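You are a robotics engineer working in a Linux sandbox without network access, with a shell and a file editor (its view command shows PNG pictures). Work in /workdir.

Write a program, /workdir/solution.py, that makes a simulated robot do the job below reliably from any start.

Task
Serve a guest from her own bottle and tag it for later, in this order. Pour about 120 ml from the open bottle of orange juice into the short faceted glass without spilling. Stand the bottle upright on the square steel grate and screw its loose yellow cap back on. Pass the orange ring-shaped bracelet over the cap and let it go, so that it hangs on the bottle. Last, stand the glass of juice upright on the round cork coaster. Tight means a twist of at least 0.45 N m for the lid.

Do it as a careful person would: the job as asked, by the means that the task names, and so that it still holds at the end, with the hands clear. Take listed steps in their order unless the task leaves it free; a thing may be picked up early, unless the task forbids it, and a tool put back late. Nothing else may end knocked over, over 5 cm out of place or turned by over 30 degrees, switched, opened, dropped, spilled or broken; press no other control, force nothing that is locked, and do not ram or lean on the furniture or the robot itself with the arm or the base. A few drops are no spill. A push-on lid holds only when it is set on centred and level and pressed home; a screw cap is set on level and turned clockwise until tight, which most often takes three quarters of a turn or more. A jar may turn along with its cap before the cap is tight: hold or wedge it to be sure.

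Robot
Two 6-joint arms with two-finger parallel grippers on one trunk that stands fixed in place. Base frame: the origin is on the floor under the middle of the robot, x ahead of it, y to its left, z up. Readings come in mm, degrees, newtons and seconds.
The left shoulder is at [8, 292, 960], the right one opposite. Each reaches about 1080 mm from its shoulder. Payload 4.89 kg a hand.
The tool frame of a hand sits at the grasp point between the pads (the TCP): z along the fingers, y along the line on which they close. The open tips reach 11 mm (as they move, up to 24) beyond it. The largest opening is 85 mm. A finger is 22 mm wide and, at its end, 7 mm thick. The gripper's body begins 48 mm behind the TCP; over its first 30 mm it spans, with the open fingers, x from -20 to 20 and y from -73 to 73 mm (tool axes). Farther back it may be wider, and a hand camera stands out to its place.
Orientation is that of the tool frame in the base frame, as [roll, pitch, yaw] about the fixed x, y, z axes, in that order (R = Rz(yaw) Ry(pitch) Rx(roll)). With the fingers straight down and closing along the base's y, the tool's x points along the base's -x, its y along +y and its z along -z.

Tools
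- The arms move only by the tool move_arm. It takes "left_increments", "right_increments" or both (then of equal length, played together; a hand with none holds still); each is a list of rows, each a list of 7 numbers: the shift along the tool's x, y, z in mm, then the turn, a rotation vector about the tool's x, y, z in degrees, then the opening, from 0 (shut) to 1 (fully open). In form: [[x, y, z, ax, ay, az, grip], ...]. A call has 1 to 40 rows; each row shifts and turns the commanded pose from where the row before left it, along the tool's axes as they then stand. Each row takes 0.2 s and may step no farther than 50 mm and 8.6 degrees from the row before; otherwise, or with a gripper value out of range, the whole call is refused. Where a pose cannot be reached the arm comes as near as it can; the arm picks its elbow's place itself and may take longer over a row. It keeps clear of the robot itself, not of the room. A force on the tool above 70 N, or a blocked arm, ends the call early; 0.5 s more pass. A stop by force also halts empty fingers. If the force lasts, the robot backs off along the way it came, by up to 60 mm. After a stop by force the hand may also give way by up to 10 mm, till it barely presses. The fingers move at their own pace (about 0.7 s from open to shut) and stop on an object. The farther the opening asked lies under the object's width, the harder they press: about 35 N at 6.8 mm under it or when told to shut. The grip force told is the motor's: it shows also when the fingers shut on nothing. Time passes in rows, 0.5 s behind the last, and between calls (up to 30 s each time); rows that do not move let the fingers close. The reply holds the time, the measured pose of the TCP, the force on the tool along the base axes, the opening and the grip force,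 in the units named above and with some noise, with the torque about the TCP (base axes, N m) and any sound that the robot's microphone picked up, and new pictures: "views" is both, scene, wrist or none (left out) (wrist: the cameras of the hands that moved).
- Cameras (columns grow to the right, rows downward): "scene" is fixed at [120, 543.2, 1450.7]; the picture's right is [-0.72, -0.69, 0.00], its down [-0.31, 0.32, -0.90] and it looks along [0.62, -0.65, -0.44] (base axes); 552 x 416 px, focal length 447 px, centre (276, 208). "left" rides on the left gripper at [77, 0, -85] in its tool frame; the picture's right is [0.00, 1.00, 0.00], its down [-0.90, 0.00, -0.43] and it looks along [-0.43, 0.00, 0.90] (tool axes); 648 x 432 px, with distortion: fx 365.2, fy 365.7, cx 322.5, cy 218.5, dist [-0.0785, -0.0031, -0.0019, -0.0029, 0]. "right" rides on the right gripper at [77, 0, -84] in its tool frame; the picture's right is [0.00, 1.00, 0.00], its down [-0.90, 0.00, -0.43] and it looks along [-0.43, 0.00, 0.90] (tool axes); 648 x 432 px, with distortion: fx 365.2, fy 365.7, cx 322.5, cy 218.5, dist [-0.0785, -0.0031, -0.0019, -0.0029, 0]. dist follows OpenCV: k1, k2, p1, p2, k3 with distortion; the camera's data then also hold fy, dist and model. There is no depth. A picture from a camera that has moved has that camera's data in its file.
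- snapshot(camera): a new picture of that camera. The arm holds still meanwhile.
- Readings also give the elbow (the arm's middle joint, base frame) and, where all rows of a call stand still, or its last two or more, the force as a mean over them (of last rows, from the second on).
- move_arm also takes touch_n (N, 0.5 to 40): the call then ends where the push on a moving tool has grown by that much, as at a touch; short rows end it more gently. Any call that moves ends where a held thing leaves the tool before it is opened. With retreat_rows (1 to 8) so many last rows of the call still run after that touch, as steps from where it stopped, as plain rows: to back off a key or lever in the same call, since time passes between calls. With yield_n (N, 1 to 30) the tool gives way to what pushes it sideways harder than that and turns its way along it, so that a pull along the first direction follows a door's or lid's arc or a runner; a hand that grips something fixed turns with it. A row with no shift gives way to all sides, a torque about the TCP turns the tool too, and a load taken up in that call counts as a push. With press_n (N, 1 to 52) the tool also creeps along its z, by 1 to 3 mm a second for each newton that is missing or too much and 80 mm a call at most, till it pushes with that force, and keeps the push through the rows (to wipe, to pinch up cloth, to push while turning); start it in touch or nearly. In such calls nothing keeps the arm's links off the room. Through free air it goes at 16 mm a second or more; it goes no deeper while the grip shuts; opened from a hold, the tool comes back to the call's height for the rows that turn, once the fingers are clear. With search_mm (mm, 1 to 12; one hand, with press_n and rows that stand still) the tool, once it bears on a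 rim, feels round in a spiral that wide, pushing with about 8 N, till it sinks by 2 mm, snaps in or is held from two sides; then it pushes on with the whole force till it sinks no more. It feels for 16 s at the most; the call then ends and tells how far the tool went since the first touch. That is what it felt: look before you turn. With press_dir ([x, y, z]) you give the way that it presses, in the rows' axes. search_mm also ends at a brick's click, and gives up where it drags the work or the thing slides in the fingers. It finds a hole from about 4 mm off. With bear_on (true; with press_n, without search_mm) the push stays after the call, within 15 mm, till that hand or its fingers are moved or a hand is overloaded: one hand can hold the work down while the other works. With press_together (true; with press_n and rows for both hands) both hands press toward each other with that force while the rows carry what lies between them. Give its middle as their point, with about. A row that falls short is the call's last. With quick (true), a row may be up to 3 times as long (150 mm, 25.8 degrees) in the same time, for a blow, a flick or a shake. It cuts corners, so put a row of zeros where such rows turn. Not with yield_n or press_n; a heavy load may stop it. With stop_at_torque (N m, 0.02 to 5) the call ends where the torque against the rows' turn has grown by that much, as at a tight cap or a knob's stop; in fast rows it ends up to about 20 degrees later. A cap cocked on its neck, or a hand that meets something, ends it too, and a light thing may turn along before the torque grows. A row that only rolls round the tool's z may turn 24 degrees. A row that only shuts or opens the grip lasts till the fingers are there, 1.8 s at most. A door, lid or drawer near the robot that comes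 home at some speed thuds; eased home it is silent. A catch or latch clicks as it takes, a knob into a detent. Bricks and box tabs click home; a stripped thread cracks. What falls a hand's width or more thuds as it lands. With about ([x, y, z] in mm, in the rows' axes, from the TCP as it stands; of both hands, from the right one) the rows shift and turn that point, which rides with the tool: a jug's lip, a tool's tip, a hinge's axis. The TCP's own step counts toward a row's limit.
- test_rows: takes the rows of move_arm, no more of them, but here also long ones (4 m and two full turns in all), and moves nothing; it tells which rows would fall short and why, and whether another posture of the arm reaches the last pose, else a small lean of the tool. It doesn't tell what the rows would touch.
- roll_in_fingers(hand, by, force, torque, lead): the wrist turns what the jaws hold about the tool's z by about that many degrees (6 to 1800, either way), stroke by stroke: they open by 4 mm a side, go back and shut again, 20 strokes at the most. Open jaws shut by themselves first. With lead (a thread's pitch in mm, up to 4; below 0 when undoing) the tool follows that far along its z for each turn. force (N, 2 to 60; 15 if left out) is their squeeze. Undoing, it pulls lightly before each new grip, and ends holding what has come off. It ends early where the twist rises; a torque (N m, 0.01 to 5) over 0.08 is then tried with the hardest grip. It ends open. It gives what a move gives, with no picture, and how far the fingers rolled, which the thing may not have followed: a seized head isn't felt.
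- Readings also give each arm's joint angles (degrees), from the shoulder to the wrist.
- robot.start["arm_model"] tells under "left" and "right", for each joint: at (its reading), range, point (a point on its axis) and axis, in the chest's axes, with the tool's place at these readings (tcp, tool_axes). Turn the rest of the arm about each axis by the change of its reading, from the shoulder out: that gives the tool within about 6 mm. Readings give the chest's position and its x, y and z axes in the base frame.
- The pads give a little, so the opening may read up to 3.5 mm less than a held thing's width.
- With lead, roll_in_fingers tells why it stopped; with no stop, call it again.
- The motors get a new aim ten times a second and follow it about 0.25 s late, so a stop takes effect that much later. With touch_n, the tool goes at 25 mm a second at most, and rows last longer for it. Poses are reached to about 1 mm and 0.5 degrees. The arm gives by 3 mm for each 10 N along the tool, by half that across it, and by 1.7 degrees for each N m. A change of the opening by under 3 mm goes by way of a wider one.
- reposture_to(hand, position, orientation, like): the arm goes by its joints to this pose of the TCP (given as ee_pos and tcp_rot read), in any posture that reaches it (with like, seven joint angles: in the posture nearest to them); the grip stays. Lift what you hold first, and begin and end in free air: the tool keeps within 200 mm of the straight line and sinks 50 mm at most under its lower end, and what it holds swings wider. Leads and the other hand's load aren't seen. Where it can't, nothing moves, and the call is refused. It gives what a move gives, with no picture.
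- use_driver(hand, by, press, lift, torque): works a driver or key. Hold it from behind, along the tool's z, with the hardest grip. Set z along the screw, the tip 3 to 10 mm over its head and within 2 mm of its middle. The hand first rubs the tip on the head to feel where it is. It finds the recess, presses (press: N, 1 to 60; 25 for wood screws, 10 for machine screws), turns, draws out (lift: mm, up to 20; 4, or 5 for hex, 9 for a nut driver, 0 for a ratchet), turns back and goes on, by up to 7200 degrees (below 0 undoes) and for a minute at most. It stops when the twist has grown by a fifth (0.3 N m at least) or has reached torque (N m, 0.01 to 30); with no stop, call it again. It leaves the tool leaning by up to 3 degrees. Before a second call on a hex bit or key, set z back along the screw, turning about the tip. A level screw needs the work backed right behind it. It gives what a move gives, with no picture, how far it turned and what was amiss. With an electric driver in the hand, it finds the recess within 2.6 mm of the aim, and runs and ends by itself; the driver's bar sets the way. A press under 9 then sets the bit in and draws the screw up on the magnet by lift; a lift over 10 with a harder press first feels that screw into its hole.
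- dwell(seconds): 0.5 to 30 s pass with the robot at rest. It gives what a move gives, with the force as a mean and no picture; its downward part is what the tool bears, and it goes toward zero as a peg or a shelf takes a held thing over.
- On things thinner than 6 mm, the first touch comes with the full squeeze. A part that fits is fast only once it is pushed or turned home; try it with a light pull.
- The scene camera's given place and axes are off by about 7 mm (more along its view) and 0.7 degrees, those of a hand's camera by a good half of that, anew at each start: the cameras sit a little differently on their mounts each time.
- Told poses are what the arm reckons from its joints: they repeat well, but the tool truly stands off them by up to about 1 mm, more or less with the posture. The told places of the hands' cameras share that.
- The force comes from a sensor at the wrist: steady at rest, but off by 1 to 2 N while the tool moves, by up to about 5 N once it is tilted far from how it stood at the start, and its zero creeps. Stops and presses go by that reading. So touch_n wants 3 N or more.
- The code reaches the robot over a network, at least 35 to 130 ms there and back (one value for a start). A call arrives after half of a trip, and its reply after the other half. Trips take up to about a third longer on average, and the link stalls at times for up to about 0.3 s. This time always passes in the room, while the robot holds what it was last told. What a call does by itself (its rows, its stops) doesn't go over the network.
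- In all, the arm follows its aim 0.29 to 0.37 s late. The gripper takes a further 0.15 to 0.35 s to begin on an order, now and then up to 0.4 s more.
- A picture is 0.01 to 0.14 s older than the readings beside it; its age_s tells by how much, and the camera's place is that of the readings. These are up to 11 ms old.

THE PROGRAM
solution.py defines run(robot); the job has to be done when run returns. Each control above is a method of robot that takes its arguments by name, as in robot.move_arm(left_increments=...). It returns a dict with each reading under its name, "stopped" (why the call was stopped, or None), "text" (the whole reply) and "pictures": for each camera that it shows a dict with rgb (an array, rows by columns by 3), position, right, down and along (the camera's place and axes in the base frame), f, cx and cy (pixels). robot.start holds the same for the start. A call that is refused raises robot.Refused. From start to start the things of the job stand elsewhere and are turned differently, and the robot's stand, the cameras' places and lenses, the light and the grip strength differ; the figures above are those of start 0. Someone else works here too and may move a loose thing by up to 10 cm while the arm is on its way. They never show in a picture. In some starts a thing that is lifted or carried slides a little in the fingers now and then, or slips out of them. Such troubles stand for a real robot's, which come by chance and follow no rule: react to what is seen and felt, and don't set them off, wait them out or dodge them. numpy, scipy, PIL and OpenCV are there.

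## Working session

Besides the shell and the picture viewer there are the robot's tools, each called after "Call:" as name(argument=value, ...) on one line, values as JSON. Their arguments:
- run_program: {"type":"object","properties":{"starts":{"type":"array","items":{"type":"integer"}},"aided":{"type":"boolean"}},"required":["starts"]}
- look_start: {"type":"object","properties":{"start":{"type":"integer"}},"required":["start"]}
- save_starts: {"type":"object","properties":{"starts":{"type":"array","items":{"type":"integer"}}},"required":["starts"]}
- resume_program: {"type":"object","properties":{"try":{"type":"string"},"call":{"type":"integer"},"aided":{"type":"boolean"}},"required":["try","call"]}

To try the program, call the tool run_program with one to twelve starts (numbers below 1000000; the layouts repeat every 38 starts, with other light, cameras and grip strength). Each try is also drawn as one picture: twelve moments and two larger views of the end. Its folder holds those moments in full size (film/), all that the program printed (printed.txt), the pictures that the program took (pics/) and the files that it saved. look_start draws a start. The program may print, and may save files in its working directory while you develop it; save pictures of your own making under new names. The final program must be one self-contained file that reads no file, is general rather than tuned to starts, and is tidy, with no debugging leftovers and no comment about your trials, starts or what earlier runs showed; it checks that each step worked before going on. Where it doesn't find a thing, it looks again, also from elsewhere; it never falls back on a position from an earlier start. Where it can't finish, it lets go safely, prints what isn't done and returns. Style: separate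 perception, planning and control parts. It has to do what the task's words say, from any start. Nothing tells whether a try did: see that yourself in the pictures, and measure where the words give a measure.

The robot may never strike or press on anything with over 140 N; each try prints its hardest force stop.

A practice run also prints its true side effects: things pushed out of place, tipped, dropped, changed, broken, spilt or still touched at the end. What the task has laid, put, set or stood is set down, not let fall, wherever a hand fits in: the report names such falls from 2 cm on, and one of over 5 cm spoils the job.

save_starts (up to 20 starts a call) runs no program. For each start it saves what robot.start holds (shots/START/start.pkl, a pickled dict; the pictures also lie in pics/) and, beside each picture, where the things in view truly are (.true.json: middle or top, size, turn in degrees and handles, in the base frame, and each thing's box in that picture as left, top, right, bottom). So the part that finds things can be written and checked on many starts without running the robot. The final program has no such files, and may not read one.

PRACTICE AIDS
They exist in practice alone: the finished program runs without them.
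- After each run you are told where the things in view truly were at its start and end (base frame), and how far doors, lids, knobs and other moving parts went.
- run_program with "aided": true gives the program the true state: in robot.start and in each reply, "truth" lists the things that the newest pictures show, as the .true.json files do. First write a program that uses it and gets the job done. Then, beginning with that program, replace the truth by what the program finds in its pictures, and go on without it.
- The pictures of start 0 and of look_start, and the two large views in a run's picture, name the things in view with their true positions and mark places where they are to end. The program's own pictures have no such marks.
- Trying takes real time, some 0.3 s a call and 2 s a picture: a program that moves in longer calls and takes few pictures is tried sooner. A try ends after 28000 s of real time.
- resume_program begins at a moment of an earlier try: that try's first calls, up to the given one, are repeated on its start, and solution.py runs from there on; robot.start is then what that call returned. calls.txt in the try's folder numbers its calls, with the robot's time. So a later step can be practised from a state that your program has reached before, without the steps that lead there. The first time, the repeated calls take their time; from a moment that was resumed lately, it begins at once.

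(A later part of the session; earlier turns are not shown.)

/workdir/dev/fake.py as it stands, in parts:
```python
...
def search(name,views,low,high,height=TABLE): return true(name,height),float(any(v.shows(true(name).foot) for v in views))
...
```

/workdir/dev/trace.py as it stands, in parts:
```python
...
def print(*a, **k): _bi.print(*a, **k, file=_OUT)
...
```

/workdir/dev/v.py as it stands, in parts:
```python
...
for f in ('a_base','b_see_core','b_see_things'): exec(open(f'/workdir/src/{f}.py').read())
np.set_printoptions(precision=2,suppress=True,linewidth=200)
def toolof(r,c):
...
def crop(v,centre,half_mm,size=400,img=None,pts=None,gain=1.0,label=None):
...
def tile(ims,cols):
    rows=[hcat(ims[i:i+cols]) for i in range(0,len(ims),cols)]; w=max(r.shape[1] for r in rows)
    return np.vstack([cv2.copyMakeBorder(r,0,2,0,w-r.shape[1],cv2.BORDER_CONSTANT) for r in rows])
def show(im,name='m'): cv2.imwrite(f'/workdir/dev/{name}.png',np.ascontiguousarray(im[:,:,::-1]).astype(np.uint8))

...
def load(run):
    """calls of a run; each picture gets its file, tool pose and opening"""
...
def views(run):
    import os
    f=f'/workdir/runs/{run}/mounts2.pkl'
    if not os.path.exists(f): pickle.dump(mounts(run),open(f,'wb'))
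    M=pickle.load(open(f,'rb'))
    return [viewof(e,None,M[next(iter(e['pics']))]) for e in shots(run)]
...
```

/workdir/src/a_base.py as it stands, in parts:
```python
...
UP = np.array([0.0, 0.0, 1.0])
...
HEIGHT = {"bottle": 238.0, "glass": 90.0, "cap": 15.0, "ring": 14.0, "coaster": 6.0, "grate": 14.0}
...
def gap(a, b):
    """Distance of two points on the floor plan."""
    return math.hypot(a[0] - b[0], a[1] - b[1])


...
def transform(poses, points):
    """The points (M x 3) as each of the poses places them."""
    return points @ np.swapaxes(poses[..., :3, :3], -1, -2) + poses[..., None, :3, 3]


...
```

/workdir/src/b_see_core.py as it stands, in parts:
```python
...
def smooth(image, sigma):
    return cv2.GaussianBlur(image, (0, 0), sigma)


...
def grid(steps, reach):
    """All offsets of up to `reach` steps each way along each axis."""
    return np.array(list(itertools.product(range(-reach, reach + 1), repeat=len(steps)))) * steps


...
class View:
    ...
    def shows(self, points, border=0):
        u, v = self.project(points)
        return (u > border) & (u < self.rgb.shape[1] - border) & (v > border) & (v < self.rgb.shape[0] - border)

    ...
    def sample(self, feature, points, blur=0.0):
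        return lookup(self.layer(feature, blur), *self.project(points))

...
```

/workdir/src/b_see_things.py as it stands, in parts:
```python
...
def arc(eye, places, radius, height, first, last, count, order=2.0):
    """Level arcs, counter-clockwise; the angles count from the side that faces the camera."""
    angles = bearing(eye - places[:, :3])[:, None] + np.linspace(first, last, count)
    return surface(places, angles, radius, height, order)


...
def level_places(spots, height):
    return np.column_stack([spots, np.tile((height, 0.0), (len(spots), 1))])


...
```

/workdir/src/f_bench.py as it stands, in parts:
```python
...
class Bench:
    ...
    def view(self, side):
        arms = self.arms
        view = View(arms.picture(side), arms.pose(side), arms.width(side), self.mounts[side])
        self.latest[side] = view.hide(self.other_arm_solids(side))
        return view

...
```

```bash
cd /workdir; for r in 014_start4 014_start27; do grep -v "found\|Not done" runs/$r/trace.txt; done; python - <<'EOF'
exec(open('/workdir/dev/v.py').read())
for run,a,b in (('014_start4',62,72),('014_start27',70,81)):
  for e in load(run):
    if e['call']!='note' and a<=e['n']<b:
        r=e['last']; print(e['n'],r['time'],e['call'],e['tags'][-5:-1] if e['call']=='snapshot' else e['tags'][-6:-2],r['left_grip_width'],r['right_grip_width'],(e['r'].get('stopped') or '')[:30], e['truth'].get('cap',{}).get('centre'), e['truth'].get('cap',{}).get('tilt'))
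EOF
```

```text
  57 #29 spot r cap off 1.6 err [-1.2 -1. ] 
  60 #31 spot r cap off 1.3 err [-1.5 -2.2] 
  65 #34 true_hold cap [-0.8  0.   0. ] forces [ 2.7 -2.2 -0.2] [0.2 0.1 0.6]
  65 #34 seized cap right dip 90 width 40.4 force 33.6
  68 #36 hold cap true-believed [1.1 1.5 0.4] tilt 0/0 
  68 #36 TAKEN 0 right [800.0, -186.0, 938.0, 0]
  82 #41 hold cap true-believed [-0.4  0.9 -0. ] tilt 90/90 
  92 #44 release cap at [ 501.3 -438.9   71.1]
  97 #47 true_hold cap [0. 0. 0.] forces [ 3.  -0.7  1.5] [-1.1  4.9  0.7]
 103 #49 hold cap true-believed [-2.2 -1.4 -0.2] tilt 90/90 
 103 #49 TURNED left [513.0, 114.0, 1080.0, 90]
 108 #51 hold cap true-believed [-1.3  0.3 -3.6] tilt 180/0 SLID?
 113 #52 release cap at [-535.4   83.1 -222.5]
 118 #55 spot l cap off 0.8 err [ 1.3 -0.3] TILT 180 
 118 #55 PUT [608.0, 31.0, 934.0, 180]
 128 #62 spot l cap off 1.1 err [ 1.7 -0.9] TILT 180 
 131 #64 spot l cap off 0.6 err [ 2.1 -1.3] TILT 180 
 136 #67 true_hold cap [0.2 0.  0. ] forces [-0.  -0.2  0.4] [-0.1  0.3 -0.2]
 136 #67 seized cap left dip 90 width 40.0 force 33.0
 139 #69 hold cap true-believed [-2.1  1.3  0.4] tilt 180/0 SLID?
 139 #69 TAKEN 1 left [608.0, 31.0, 938.0, 180]
Setback the left arm was stopped in row 10 (left hand): the held thing left the tool; the commanded pose is now the measured one
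 142 #70 ===== leave juice 0
calls 76 pics 26 wall 303 cpu 13 sim 150.4
  53 #27 spot r cap off 1.1 err [-0.  -0.3] 
  56 #29 spot r cap off 0.3 err [-0.3 -0.1] 
  60 #32 true_hold cap [0. 0. 0.] forces [-2.6  1.6 -0.1] [0.8 0.  1.1]
  60 #32 seized cap right dip 90 width 40.3 force 24.9
  62 #34 hold cap true-believed [ 0.3 -0.  -0.2] tilt 0/0 
  62 #34 TAKEN 0 right [607.0, -100.0, 938.0, 0]
  76 #39 hold cap true-believed [0.4 0.4 0.3] tilt 90/90 
  87 #42 release cap at [-389.2  325.1  227.5]
  92 #45 true_hold cap [-2.7  0.   0. ] forces [ 6.1  2.5 -1.1] [-0.8 -1.  -1.7]
  95 #47 hold cap true-believed [ 0.7 -0.3 -0.6] tilt 90/90 
  95 #47 TURNED left [515.0, 116.0, 1080.0, 90]
 110 #50 hold cap true-believed [-2.5  0.8  0.2] tilt 179/0 SLID?
 115 #51 release cap at [-329.9  -84.1 -226. ]
 120 #54 spot l cap off 0.7 err [ 2.5 -0.7] TILT 180 
 120 #54 PUT [698.0, 0.0, 907.0, 180]
 130 #61 spot l cap off 0.9 err [ 1.2 -1.2] TILT 180 
 133 #63 spot l cap off 0.2 err [ 1.3 -1.2] TILT 180 
 138 #66 true_hold cap [-0.  0.  0.] forces [-0.3 -0.2 -0.5] [0.2 0.1 0.6]
 138 #66 seized cap left dip 90 width 40.0 force 24.6
 140 #68 hold cap true-believed [-1.1  0.4 -0.1] tilt 180/0 SLID?
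 140 #68 TAKEN 1 left [698.0, -1.0, 937.0, 180]
 146 #70 hold cap true-believed [-1.2 -1.1 -0.4] tilt 90/90 
 156 #73 release cap at [-256.4 -193.6  384.5]
 160 #76 true_hold cap [0. 0. 0.] forces [ 2.4  1.6 -1.9] [ 0.5 -1.1 -1.7]
 167 #79 hold cap true-believed [ 0.4 -0.5 -0.2] tilt 90/90 
 167 #79 TURNED right [513.0, -115.0, 1080.0, 90]
Setback the right arm was stopped in row 14 (right hand): the held thing left the tool; the commanded pose is now the measured one
 170 #80 ===== leave juice 0
calls 86 pics 29 wall 381 cpu 14 sim 178.6
62 128.5 snapshot ['reach:cap', 'g', 'spot:cap', 'view'] 64.8 65.6  None None
63 131.2 move_arm ['seize:cap', 'reach:cap', 'move', 'follow'] 64.8 65.6  None None
64 131.2 snapshot ['reach:cap', 'g', 'spot:cap', 'view'] 64.8 65.6  None None
65 133.9 move_arm ['seize:cap', 'reach:cap', 'feel', 'follow'] 64.8 65.6  None None
66 136.2 move_arm ['take:cap', 'g', 'seize:cap', 'grip'] 40.0 65.6  [608.0, 31.0, 908.0] 180
67 136.2 snapshot ['seize:cap', 'g', 'true_hold:cap', 'view'] 40.0 65.6  [608.0, 31.0, 908.0] 180
68 138.6 move_arm ['_work', 'take:cap', 'move', 'follow'] 40.0 65.6  [608.0, 31.0, 938.0] 180
69 138.6 snapshot ['take:cap', 'g', 'check_hold:cap', 'view'] 40.0 65.6  [608.0, 31.0, 938.0] 180
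70 141.7 move_arm ['turn_cap_over', 'go_to_any', 'move', 'follow'] 0.0 65.6 stopped in row 10 (left hand): [585.0, 15.0, 907.0] 180
71 143.5 move_arm ['g', 'leave', 'free_hands', 'grip'] 85.2 65.6  [585.0, 15.0, 907.0] 180
70 146.1 snapshot ['turn_cap_over', 'g', 'check_hold:cap', 'view'] 40.0 65.5  [513.0, -115.0, 1080.0] 90
71 149.5 move_arm ['turn_cap_over', 'go_to_any', 'move', 'follow'] 40.0 65.5  [514.0, -114.0, 1080.0] 90
72 153.7 move_arm ['_work', 'turn_cap_over', 'feel', 'follow'] 40.0 65.5  [513.0, -115.0, 1080.0] 90
73 155.9 move_arm ['_work', 'turn_cap_over', 'grip'] 40.0 40.3  [513.0, -115.0, 1080.0] 90
74 157.3 move_arm ['turn_cap_over', '_rel2:cap', 'release:cap', 'grip'] 65.3 40.3  [513.0, -115.0, 1080.0] 90
75 160.3 move_arm ['release:cap', 'back_off:cap', 'move', 'follow'] 65.3 40.3  [513.0, -115.0, 1080.0] 90
76 160.3 snapshot ['turn_cap_over', 'g', 'true_hold:cap', 'view'] 65.3 40.3  [513.0, -115.0, 1080.0] 90
77 164.8 move_arm ['park', 'go_to_any', 'move', 'follow'] 65.3 40.3  [513.0, -115.0, 1080.0] 90
78 166.9 move_arm ['go_to_any', 'move', 'follow', '_make_good'] 65.3 40.3  [513.0, -115.0, 1080.0] 90
79 166.9 snapshot ['_work', 'g', 'check_hold:cap', 'view'] 65.3 40.3  [513.0, -115.0, 1080.0] 90
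80 170.4 move_arm ['travel', 'go_to_any', 'move', 'follow'] 65.3 0.0 stopped in row 14 (right hand) [846.0, -342.0, 920.0] 90
```

```bash
cd /workdir; python - <<'EOF'
exec(open('/workdir/dev/v.py').read())
for run,a,b in (('014_start27',80,90),):
  for e in load(run):
    if e['call']!='note' and a<=e['n']<b:
        r=e['last']; print(e['n'],r['time'],e['call'],r['right_ee_pos'], e['truth'].get('cap'))
ims=[]
for run,ns in (('014_start4',(36,51,69)),('014_start15',None),('014_start27',(34,50,68)),('014_start33',None)):
  L=load(run); V={v.e['n']:v for v in views(run)}
  H=[e for e in L if e.get('what')=='hold']
  for e in (H[0],H[3],H[4]):
        v=V[e['n']]; name,tool=e['load']; P=v.tool@np.linalg.inv(tool)
        ims.append(crop(v,P[:3,3]+7*P[:3,2],35,240,label='%s #%d'%(run[4:],e['n'])))
show(tile(ims,6))
EOF
```

```text
80 170.4 move_arm [583.3, -109.1, 1019.5] {'name': 'lid', 'centre': [846.0, -342.0, 920.0], 'size': [41.0, 41.0, 15.0], 'yaw': 114.0, 'tilt': 90, 'foot_top_z': [892.0, 949.0]}
81 171.8 move_arm [582.9, -109.3, 1020.2] None
82 173.8 move_arm [582.9, -109.3, 1020.2] None
83 174.8 move_arm [582.9, -109.3, 1020.2] None
84 175.7 move_arm [582.9, -109.3, 1020.2] None
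85 178.6 move_arm [360.1, -319.7, 1290.1] None
```

View /workdir/dev/m.png

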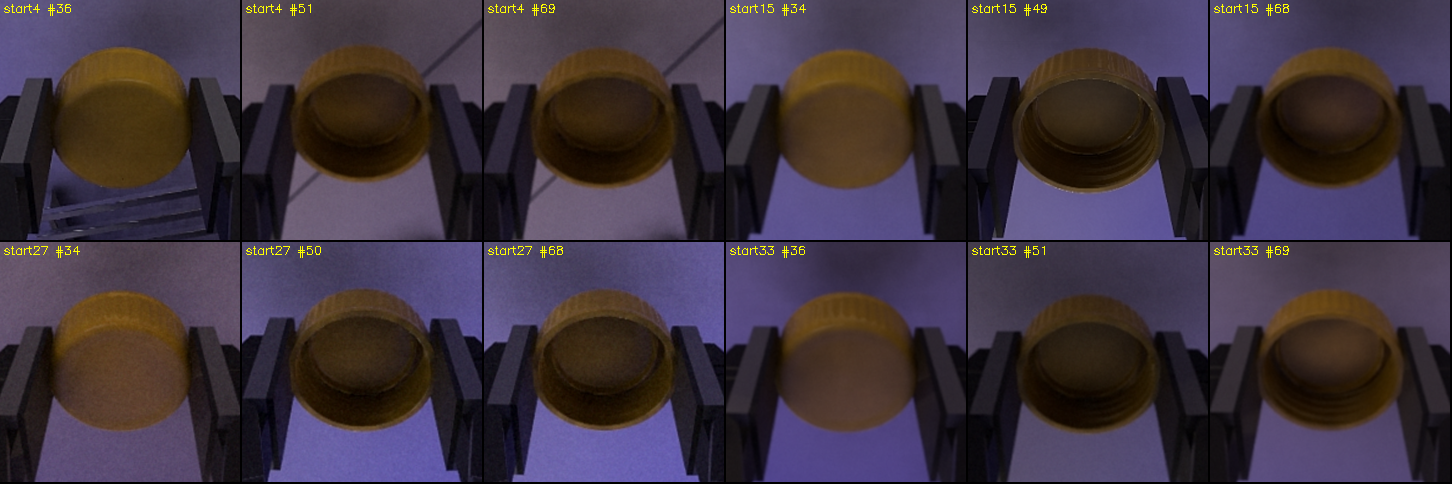

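```bash
cd /workdir; cat > dev/t41.py <<'EOF'
exec(open('/workdir/dev/v.py').read())
import os
def stat(view,cap,r=16.5):
    spots=grid((1.0,1.0),int(r)); spots=spots[np.linalg.norm(spots,axis=1)<r]
    light=view.sample(red_light,transform(cap,np.insert(spots,2,HEIGHT['cap'],axis=1)),1.0)
    ok=np.isfinite(light); A=np.column_stack([spots,np.ones(len(spots))])[ok]
    res=light[ok]-A@np.linalg.lstsq(A,light[ok],rcond=None)[0]
    x,y=spots[ok].T; B=np.column_stack([A,x*x,y*y,x*y]); res2=light[ok]-B@np.linalg.lstsq(B,light[ok],rcond=None)[0]
    return res.std(),res2.std(),ok.mean()
out=[]
for d in sorted(glob.glob('/workdir/runs/01[0-4]_*')):
  run=os.path.basename(d)
  L=load(run); 
  H=[e for e in L if e.get('what')=='hold' and e['load'][0]=='cap' and 'n' in e]
  if not H: continue
  V={v.e['n']:v for v in views(run)}
  k=0
  for e in H:
        v=V[e['n']]; name,tool=e['load']; P=v.tool@np.linalg.inv(tool); t=v.e['known'].get('cap')
        if P[2,2]<0.9 or not t: continue
        out.append((t['tilt']>90,run,e['n'],round(math.degrees(math.asin(min(1,-tool[2,2])))),np.round(stat(v,P,15),3),np.round(stat(v,P,16.5),3)))
for o in sorted(out,key=lambda o:(o[0],o[4][0])): print(*o)
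EOF
sed -i 's/precision=2,/precision=3,/' dev/v.py; python dev/t41.py
```

```text
False 012_start3 128 60 [0.039 0.019 1.   ] [0.052 0.026 1.   ]
False 012_start3 130 60 [0.04 0.02 1.  ] [0.052 0.025 1.   ]
False 013_start4 49 45 [0.046 0.023 1.   ] [0.058 0.024 0.998]
False 014_start33 36 90 [0.048 0.016 1.   ] [0.066 0.026 0.998]
False 014_start27 34 90 [0.05  0.021 1.   ] [0.059 0.026 0.985]
False 011_start2 123 90 [0.052 0.019 0.99 ] [0.069 0.032 0.965]
False 012_start8 128 90 [0.052 0.024 1.   ] [0.065 0.036 0.969]
False 011_start8 129 90 [0.053 0.021 1.   ] [0.07  0.034 0.977]
False 012_start3 126 60 [0.053 0.019 1.   ] [0.066 0.028 1.   ]
False 013_start31 35 60 [0.053 0.023 1.   ] [0.065 0.029 1.   ]
False 014_start15 34 90 [0.053 0.017 0.991] [0.065 0.023 0.966]
False 011_start2 128 90 [0.054 0.027 0.99 ] [0.068 0.035 0.965]
False 011_start3 121 60 [0.054 0.021 1.   ] [0.074 0.033 1.   ]
False 011_start2 125 90 [0.056 0.028 0.99 ] [0.071 0.037 0.965]
False 011_start3 123 60 [0.057 0.024 1.   ] [0.077 0.033 1.   ]
False 014_start15 80 90 [0.057 0.017 1.   ] [0.071 0.025 0.993]
False 011_start3 126 60 [0.058 0.027 1.   ] [0.079 0.036 1.   ]
False 012_start20 123 90 [0.059 0.02  1.   ] [0.069 0.026 0.984]
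False 014_start4 36 90 [0.061 0.025 1.   ] [0.076 0.034 0.986]
False 014_start33 81 90 [0.062 0.026 1.   ] [0.078 0.033 0.986]
False 013_start4 35 45 [0.066 0.03  1.   ] [0.089 0.038 0.995]
False 012_start20 127 90 [0.069 0.035 1.   ] [0.08  0.039 0.981]
False 012_start20 125 90 [0.074 0.036 1.   ] [0.086 0.041 0.984]
False 012_start8 130 90 [0.08  0.034 1.   ] [0.102 0.052 0.969]
False 012_start8 132 90 [0.083 0.033 1.   ] [0.109 0.054 0.972]
False 011_start8 131 90 [0.085 0.03  1.   ] [0.106 0.045 0.977]
False 011_start8 134 90 [0.087 0.028 1.   ] [0.107 0.044 0.977]
True 014_start33 51 90 [0.162 0.152 1.   ] [0.178 0.166 0.986]
True 014_start4 69 90 [0.165 0.147 1.   ] [0.181 0.16  0.985]
True 014_start15 49 90 [0.17  0.156 1.   ] [0.185 0.166 0.993]
True 014_start27 68 90 [0.171 0.156 0.991] [0.191 0.172 0.964]
True 014_start27 50 90 [0.184 0.17  0.991] [0.2   0.181 0.963]
True 014_start15 68 90 [0.187 0.142 0.991] [0.197 0.159 0.97 ]
True 014_start33 69 90 [0.202 0.14  1.   ] [0.213 0.159 0.984]
True 014_start4 51 90 [0.213 0.161 1.   ] [0.287 0.215 0.986]
```

```bash
cd /workdir; cat > dev/t42.py <<'EOF'
exec(open('/workdir/dev/v.py').read())
for run in sys.argv[1:]:
  last={}
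  for e in load(run):
    if e['call']=='note': continue
    for n,t in e['truth'].items():
        if n in last and gap(t['centre'],last[n][1])>8 and abs(t['centre'][2]-last[n][1][2])<3 and t['centre'][2]<1020 and n in('grate','coaster'):
            print(run,n,last[n],'->',e['n'],t['centre'],e['tags'][-7:-3],e['last']['left_ee_pos'],e['last']['right_ee_pos'])
        last[n]=(e['n'],t['centre'])
EOF
python dev/t42.py $(ls runs | grep "^0\(09\|1\)"); python - <<'EOF'
exec(open('/workdir/dev/v.py').read())
for e in load('013_start4'):
    if e['call']!='note' and 22<=e['n']<31: r=e['last']; print(e['n'],r['time'],e['call'],e['tags'][-6:-2],r['left_ee_pos'],r['right_ee_pos'],e['truth'].get('grate',{}).get('centre'))
EOF
```

```text
013_start4 grate (30, [777.0, -63.0, 907.0]) -> 31 [728.0, -33.0, 907.0] ['g', 'seize:cap', 'reach:cap', 'feel'] [562.3, 420.3, 1279.3] [796.3, -194.0, 925.7]
22 34.2 snapshot ['survey', 'g', 'survey', 'overview'] [562.3, 420.4, 1279.2] [620.5, -199.9, 1220.1] [777.0, -63.0, 907.0]
23 36.6 move_arm ['park', 'go_to_any', 'move', 'follow'] [562.3, 420.2, 1279.3] [560.0, -419.7, 1280.1] [777.0, -63.0, 907.0]
24 45.8 move_arm ['travel', 'go_to_any', 'move', 'follow'] [562.2, 420.4, 1279.2] [599.7, -319.9, 1290.1] [777.0, -63.0, 907.0]
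25 50.5 reposture_to ['g', 'seize:cap', 'reach:cap', 'set_posture'] [562.3, 420.3, 1279.2] [400.2, -240.2, 1290.5] [777.0, -63.0, 907.0]
26 54.4 move_arm ['travel', 'go_to_any', 'move', 'follow'] [562.3, 420.3, 1279.2] [796.2, -193.8, 1000.9] [777.0, -63.0, 907.0]
27 54.4 snapshot ['seize:cap', 'reach:cap', 'g', 'spot:cap'] [562.3, 420.3, 1279.2] [796.2, -193.8, 1000.9] [777.0, -63.0, 907.0]
28 57.1 move_arm ['seize:cap', 'reach:cap', 'move', 'follow'] [562.3, 420.3, 1279.3] [797.5, -194.0, 960.3] [777.0, -63.0, 907.0]
29 58.3 move_arm ['seize:cap', 'reach:cap', 'move', '_make_good'] [562.3, 420.3, 1279.3] [796.3, -193.9, 960.5] [777.0, -63.0, 907.0]
30 58.3 snapshot ['seize:cap', 'reach:cap', 'g', 'spot:cap'] [562.3, 420.3, 1279.3] [796.3, -193.9, 960.5] [777.0, -63.0, 907.0]
```

```bash
cd /workdir; cat > dev/t43.py <<'EOF'
exec(open('/workdir/dev/v.py').read())
import os
ims=[]
for d in sorted(glob.glob('/workdir/runs/01[1-2]_*')):
  run=os.path.basename(d)
  V=views(run)
  sel=[v for v in V if any('hang_bracelet' in t for t in v.e['tags']) and not any('reach' in t or 'take' in t for t in v.e['tags'])]
  for v in sel[-2:]:
    b=np.array(v.e['known']['bottle']['centre'][:2]+[914.])
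    print(run,v.e['n'],v.e['tags'][-4:],v.e['known']['ring'],b)
    ims.append(crop(v,b+190*UP,70,300,label='%s #%d'%(run[4:],v.e['n'])))
show(tile(ims,4))
EOF
python dev/t43.py | cut -c1-260
```

```text
012_start20 171 ['g', 'check_hold:ring', 'view', 'picture'] {'name': 'guest bracelet', 'centre': [593.0, 60.0, 1189.0], 'size': [64.0, 68.0, 14.0], 'yaw': 84.0, 'tilt': 1, 'foot_top_z': [1182.0, 1197.0]} [589.  58. 914.]
012_start20 177 ['g', 'hang_bracelet', 'view', 'picture'] {'name': 'guest bracelet', 'centre': [591.0, 58.0, 1100.0], 'size': [64.0, 68.0, 14.0], 'yaw': 84.0, 'tilt': 1, 'foot_top_z': [1092.0, 1108.0]} [589.  58. 914.]
012_start3 171 ['g', 'check_hold:ring', 'view', 'picture'] {'name': 'guest bracelet', 'centre': [682.0, 100.0, 1188.0], 'size': [64.0, 68.0, 14.0], 'yaw': 175.0, 'tilt': 1, 'foot_top_z': [1181.0, 1196.0]} [680.  94. 914.]
012_start3 177 ['g', 'hang_bracelet', 'view', 'picture'] {'name': 'guest bracelet', 'centre': [681.0, 97.0, 1101.0], 'size': [64.0, 68.0, 14.0], 'yaw': 175.0, 'tilt': 4, 'foot_top_z': [1091.0, 1111.0]} [680.  94. 914.]
012_start8 177 ['g', 'check_hold:ring', 'view', 'picture'] {'name': 'guest bracelet', 'centre': [540.0, 89.0, 1189.0], 'size': [64.0, 68.0, 14.0], 'yaw': 179.0, 'tilt': 0, 'foot_top_z': [1182.0, 1196.0]} [537.  85. 914.]
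012_start8 183 ['g', 'hang_bracelet', 'view', 'picture'] {'name': 'guest bracelet', 'centre': [537.0, 87.0, 1102.0], 'size': [64.0, 68.0, 14.0], 'yaw': 180.0, 'tilt': 1, 'foot_top_z': [1094.0, 1109.0]} [537.  85. 914.]
```

View /workdir/dev/m.png

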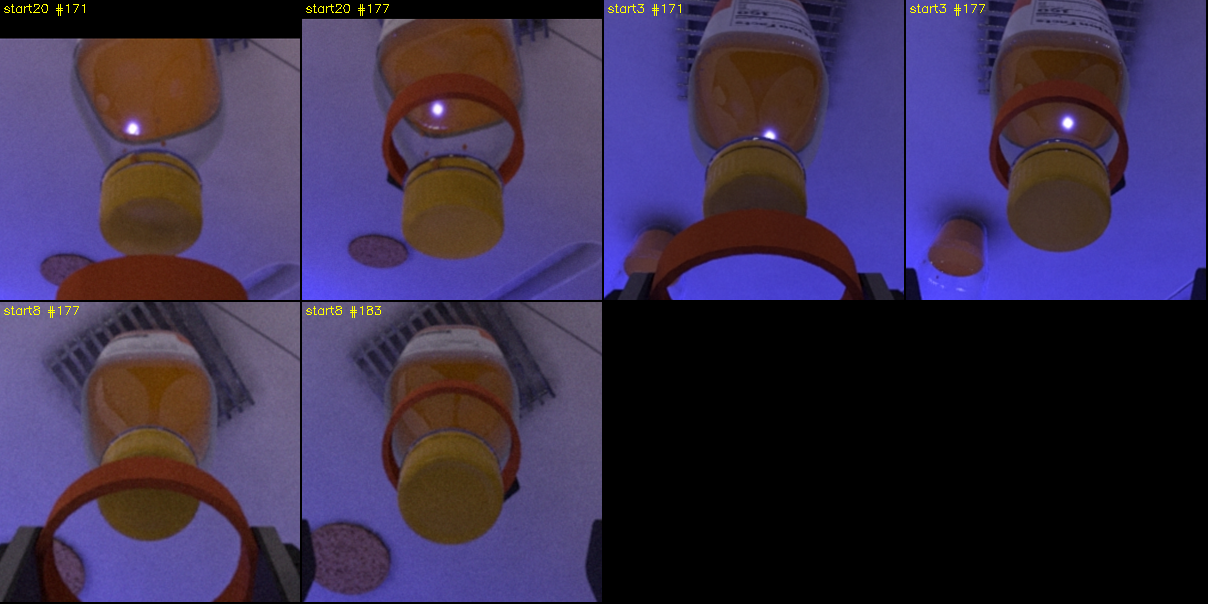

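```bash
cd /workdir; cat > dev/t44.py <<'EOF'
exec(open('/workdir/dev/v.py').read())
import os
def redness(rgb):
    red, green, _ = cv2.split(smooth(rgb, 0.7))
    return (red - green) / (red + green + 20)
def stat(view,foot):
    place=level_places(foot[None,:2],foot[2])
    def ring(radius,heights): return np.array([view.sample(redness,arc(view.eye,place,radius,h,-80,80,17))[0] for h in heights])
    band=np.nanmedian(np.nanmax(ring(31,range(176,212,2)),0)); juice=np.nanmedian(ring(30,(140,145,150)))
    cap=np.nanmedian(ring(20,(226,230)))
    return band,juice,cap
for d in sorted(glob.glob('/workdir/runs/01[1-2]_*')):
  run=os.path.basename(d)
  V=views(run)
  sel=[v for v in V if any('hang_bracelet' in t or 'tighten' in t or 'screw' in t for t in v.e['tags']) and not any('reach' in t or 'take' in t for t in v.e['tags'])]
  for v in sel:
    b=np.array(v.e['known']['bottle']['centre'][:2]+[914.])
    if v.shows(b+190*UP): print(run,v.e['n'],v.e['known']['ring']['centre'][2],np.round(stat(v,b),2))
EOF
python dev/t44.py 2>&1 | grep -v Warn | cut -c1-260
```

```text
011_start2 145 907.0 [0.23 0.22 0.14]
011_start2 158 907.0 [0.23 0.23 0.14]
011_start2 171 907.0 [0.23 0.23 0.13]
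011_start2 228 907.0 [0.23 0.22 0.13]
011_start2 265 907.0 [0.23 0.22 0.13]
011_start2 278 907.0 [0.23 0.23 0.13]
011_start2 291 907.0 [0.23 0.22 0.14]
011_start2 305 907.0 [0.23 0.23 0.13]
011_start2 318 907.0 [0.22 0.23 0.14]
011_start2 331 907.0 [0.23 0.22 0.14]
011_start2 344 907.0 [0.23 0.23 0.14]
011_start3 147 907.0 [0.23 0.21 0.14]
011_start3 160 907.0 [0.23 0.21 0.11]
011_start3 182 907.0 [0.22 0.22 0.09]
011_start3 197 907.0 [0.23 0.22 0.08]
011_start3 212 907.0 [0.23 0.22 0.08]
011_start3 227 907.0 [0.23 0.21 0.08]
011_start3 242 907.0 [0.22 0.21 0.09]
011_start3 257 907.0 [0.22 0.21 0.09]
011_start3 272 907.0 [0.23 0.21 0.09]
011_start3 287 907.0 [0.23 0.21 0.09]
011_start3 302 907.0 [0.23 0.21 0.09]
011_start8 155 907.0 [0.23 0.21 0.14]
011_start8 169 907.0 [0.23 0.22 0.14]
011_start8 182 907.0 [0.23 0.21 0.14]
011_start8 195 907.0 [0.23 0.21 0.14]
011_start8 208 907.0 [0.22 0.21 0.14]
011_start8 221 907.0 [0.23 0.21 0.14]
011_start8 234 907.0 [0.23 0.22 0.14]
011_start8 248 907.0 [0.22 0.22 0.14]
011_start8 261 907.0 [0.23 0.22 0.14]
011_start8 274 907.0 [0.23 0.22 0.14]
011_start8 319 907.0 [0.24 0.22 0.14]
012_start20 147 907.0 [0.22 0.23 0.14]
012_start20 160 907.0 [0.25 0.24 0.14]
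012_start20 171 1189.0 [0.25 0.24 0.15]
012_start20 177 1100.0 [0.41 0.24 0.15]
012_start3 144 907.0 [0.23 0.21 0.14]
012_start3 157 907.0 [0.24 0.23 0.15]
012_start3 171 1188.0 [0.21 0.21 0.13]
012_start3 177 1101.0 [0.38 0.2  0.13]
012_start8 151 907.0 [0.23 0.21 0.14]
012_start8 164 907.0 [0.24 0.23 0.15]
012_start8 177 1189.0 [0.23 0.22 0.13]
012_start8 183 1102.0 [0.37 0.24 0.14]
```

```bash
cd /workdir; grep -il "warn" runs/01[2-4]*/printed.txt; cat > dev/t45.py <<'EOF'
exec(open('/workdir/dev/v.py').read())
import os
for d in sorted(glob.glob('/workdir/runs/01[2]_*')):
  run=os.path.basename(d)
  for v in views(run):
    k=v.e['known']
    if 'bottle' not in k or k['bottle']['tilt']>3: continue
    b=np.array(k['bottle']['centre'][:2]+[k['bottle']['foot_top_z'][0]])
    if v.shows(b+230*UP,30) and np.linalg.norm(v.eye-b-230*UP)<420 and np.isfinite(v.sample(warmth,(b+230*UP)[None])).all():
        p,s=search('cap',[v],b[:2]-3,b[:2]+3,b[2]+225)
        print(run,v.e['n'],k['cap']['centre'][2] if 'cap' in k else None,'dist %.0f el %.0f'%(np.linalg.norm(v.eye-b-230*UP),math.degrees(math.atan2(v.eye[2]-b[2]-230,gap(v.eye,b)))),'score %.2f off %.1f'%(s,gap(p.foot,b)))
EOF
python dev/t45.py 2>&1 | grep -v Warn | cut -c1-200; for r in 012_start3 012_start8 012_start20; do grep screw runs/$r/trace.txt | tr '\n' ';' | sed 's/\[[^]]*\]//g; s/  */ /g' | cut -c1-900; echo; done
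```

```text
012_start1 18 907.0 dist 396 el 18 score 0.03 off 38.0
012_start1 44 907.0 dist 210 el -2 score 0.35 off 26.8
012_start20 17 907.0 dist 271 el 43 score 0.10 off 2.2
012_start20 19 907.0 dist 145 el 59 score 0.32 off 6.3
012_start20 23 907.0 dist 270 el 46 score 0.30 off 16.0
012_start20 34 907.0 dist 177 el 40 score 0.15 off 8.8
012_start20 112 907.0 dist 208 el 0 score 0.09 off 37.8
012_start20 125 1190.0 dist 165 el 62 score 0.29 off 2.2
012_start20 127 1161.0 dist 141 el 56 score 0.42 off 17.5
012_start20 132 1146.0 dist 194 el 66 score 0.64 off 1.3
012_start20 140 1146.0 dist 210 el -2 score 0.50 off 4.3
012_start20 147 1146.0 dist 159 el 61 score 0.59 off 0.6
012_start20 160 1143.0 dist 193 el 66 score 0.61 off 1.9
012_start20 171 1143.0 dist 147 el 41 score 0.38 off 4.6
012_start20 177 1143.0 dist 143 el 37 score 0.34 off 3.9
012_start3 19 907.0 dist 339 el 22 score 0.17 off 8.0
012_start3 26 907.0 dist 209 el -2 score 0.00 off 10.7
012_start3 128 1189.0 dist 150 el 40 score 0.10 off 7.5
012_start3 130 1161.0 dist 133 el 31 score 0.34 off 2.6
012_start3 135 1146.0 dist 172 el 48 score 0.53 off 2.2
012_start3 144 1146.0 dist 156 el 61 score 0.65 off 1.3
012_start3 157 1143.0 dist 190 el 66 score 0.63 off 2.3
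012_start3 171 1143.0 dist 155 el 52 score 0.44 off 3.2
012_start3 177 1143.0 dist 150 el 49 score 0.50 off 4.7
012_start8 23 907.0 dist 395 el 30 score 0.16 off 25.8
012_start8 130 1189.0 dist 169 el 66 score 0.19 off 2.1
012_start8 132 1162.0 dist 148 el 59 score 0.34 off 12.9
012_start8 137 1146.0 dist 201 el 68 score 0.63 off 1.2
012_start8 151 1146.0 dist 159 el 60 score 0.62 off 0.9
012_start8 164 1143.0 dist 193 el 65 score 0.66 off 1.5
012_start8 177 1143.0 dist 167 el 64 score 0.60 off 2.3
012_start8 183 1143.0 dist 159 el 61 score 0.62 off 2.7
 screw 190 tz 0.07 z 1161.1 roll -58 ; screw 110 STOP tz -0.35 z 1160.4 roll -118 ; screw 4 tz 0.41 z 1160.4 roll -121 ; screw 4 tz 0.53 z 1160.4 roll -125 ; screw 4 tz 0.63 z 1160.3 roll -128 ; screw 4 tz 0.80 z 1160.3 roll -132 ;

 screw 190 tz 0.04 z 1161.4 roll -58 ; screw 110 STOP tz -0.32 z 1160.7 roll -119 ; screw 4 tz 0.37 z 1160.6 roll -121 ; screw 4 tz 0.50 z 1160.5 roll -125 ; screw 4 tz 0.61 z 1160.5 roll -129 ; screw 4 tz 0.72 z 1160.5 roll -133 ;

 screw 190 tz 0.04 z 1162.5 roll 41 ; screw 110 STOP tz -0.37 z 1161.8 roll 102 ; screw 4 tz 0.38 z 1161.8 roll 104 ; screw 4 tz 0.52 z 1161.8 roll 108 ; screw 4 tz 0.63 z 1161.7 roll 112 ; screw 4 tz 0.73 z 1161.8 roll 116 ;
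```

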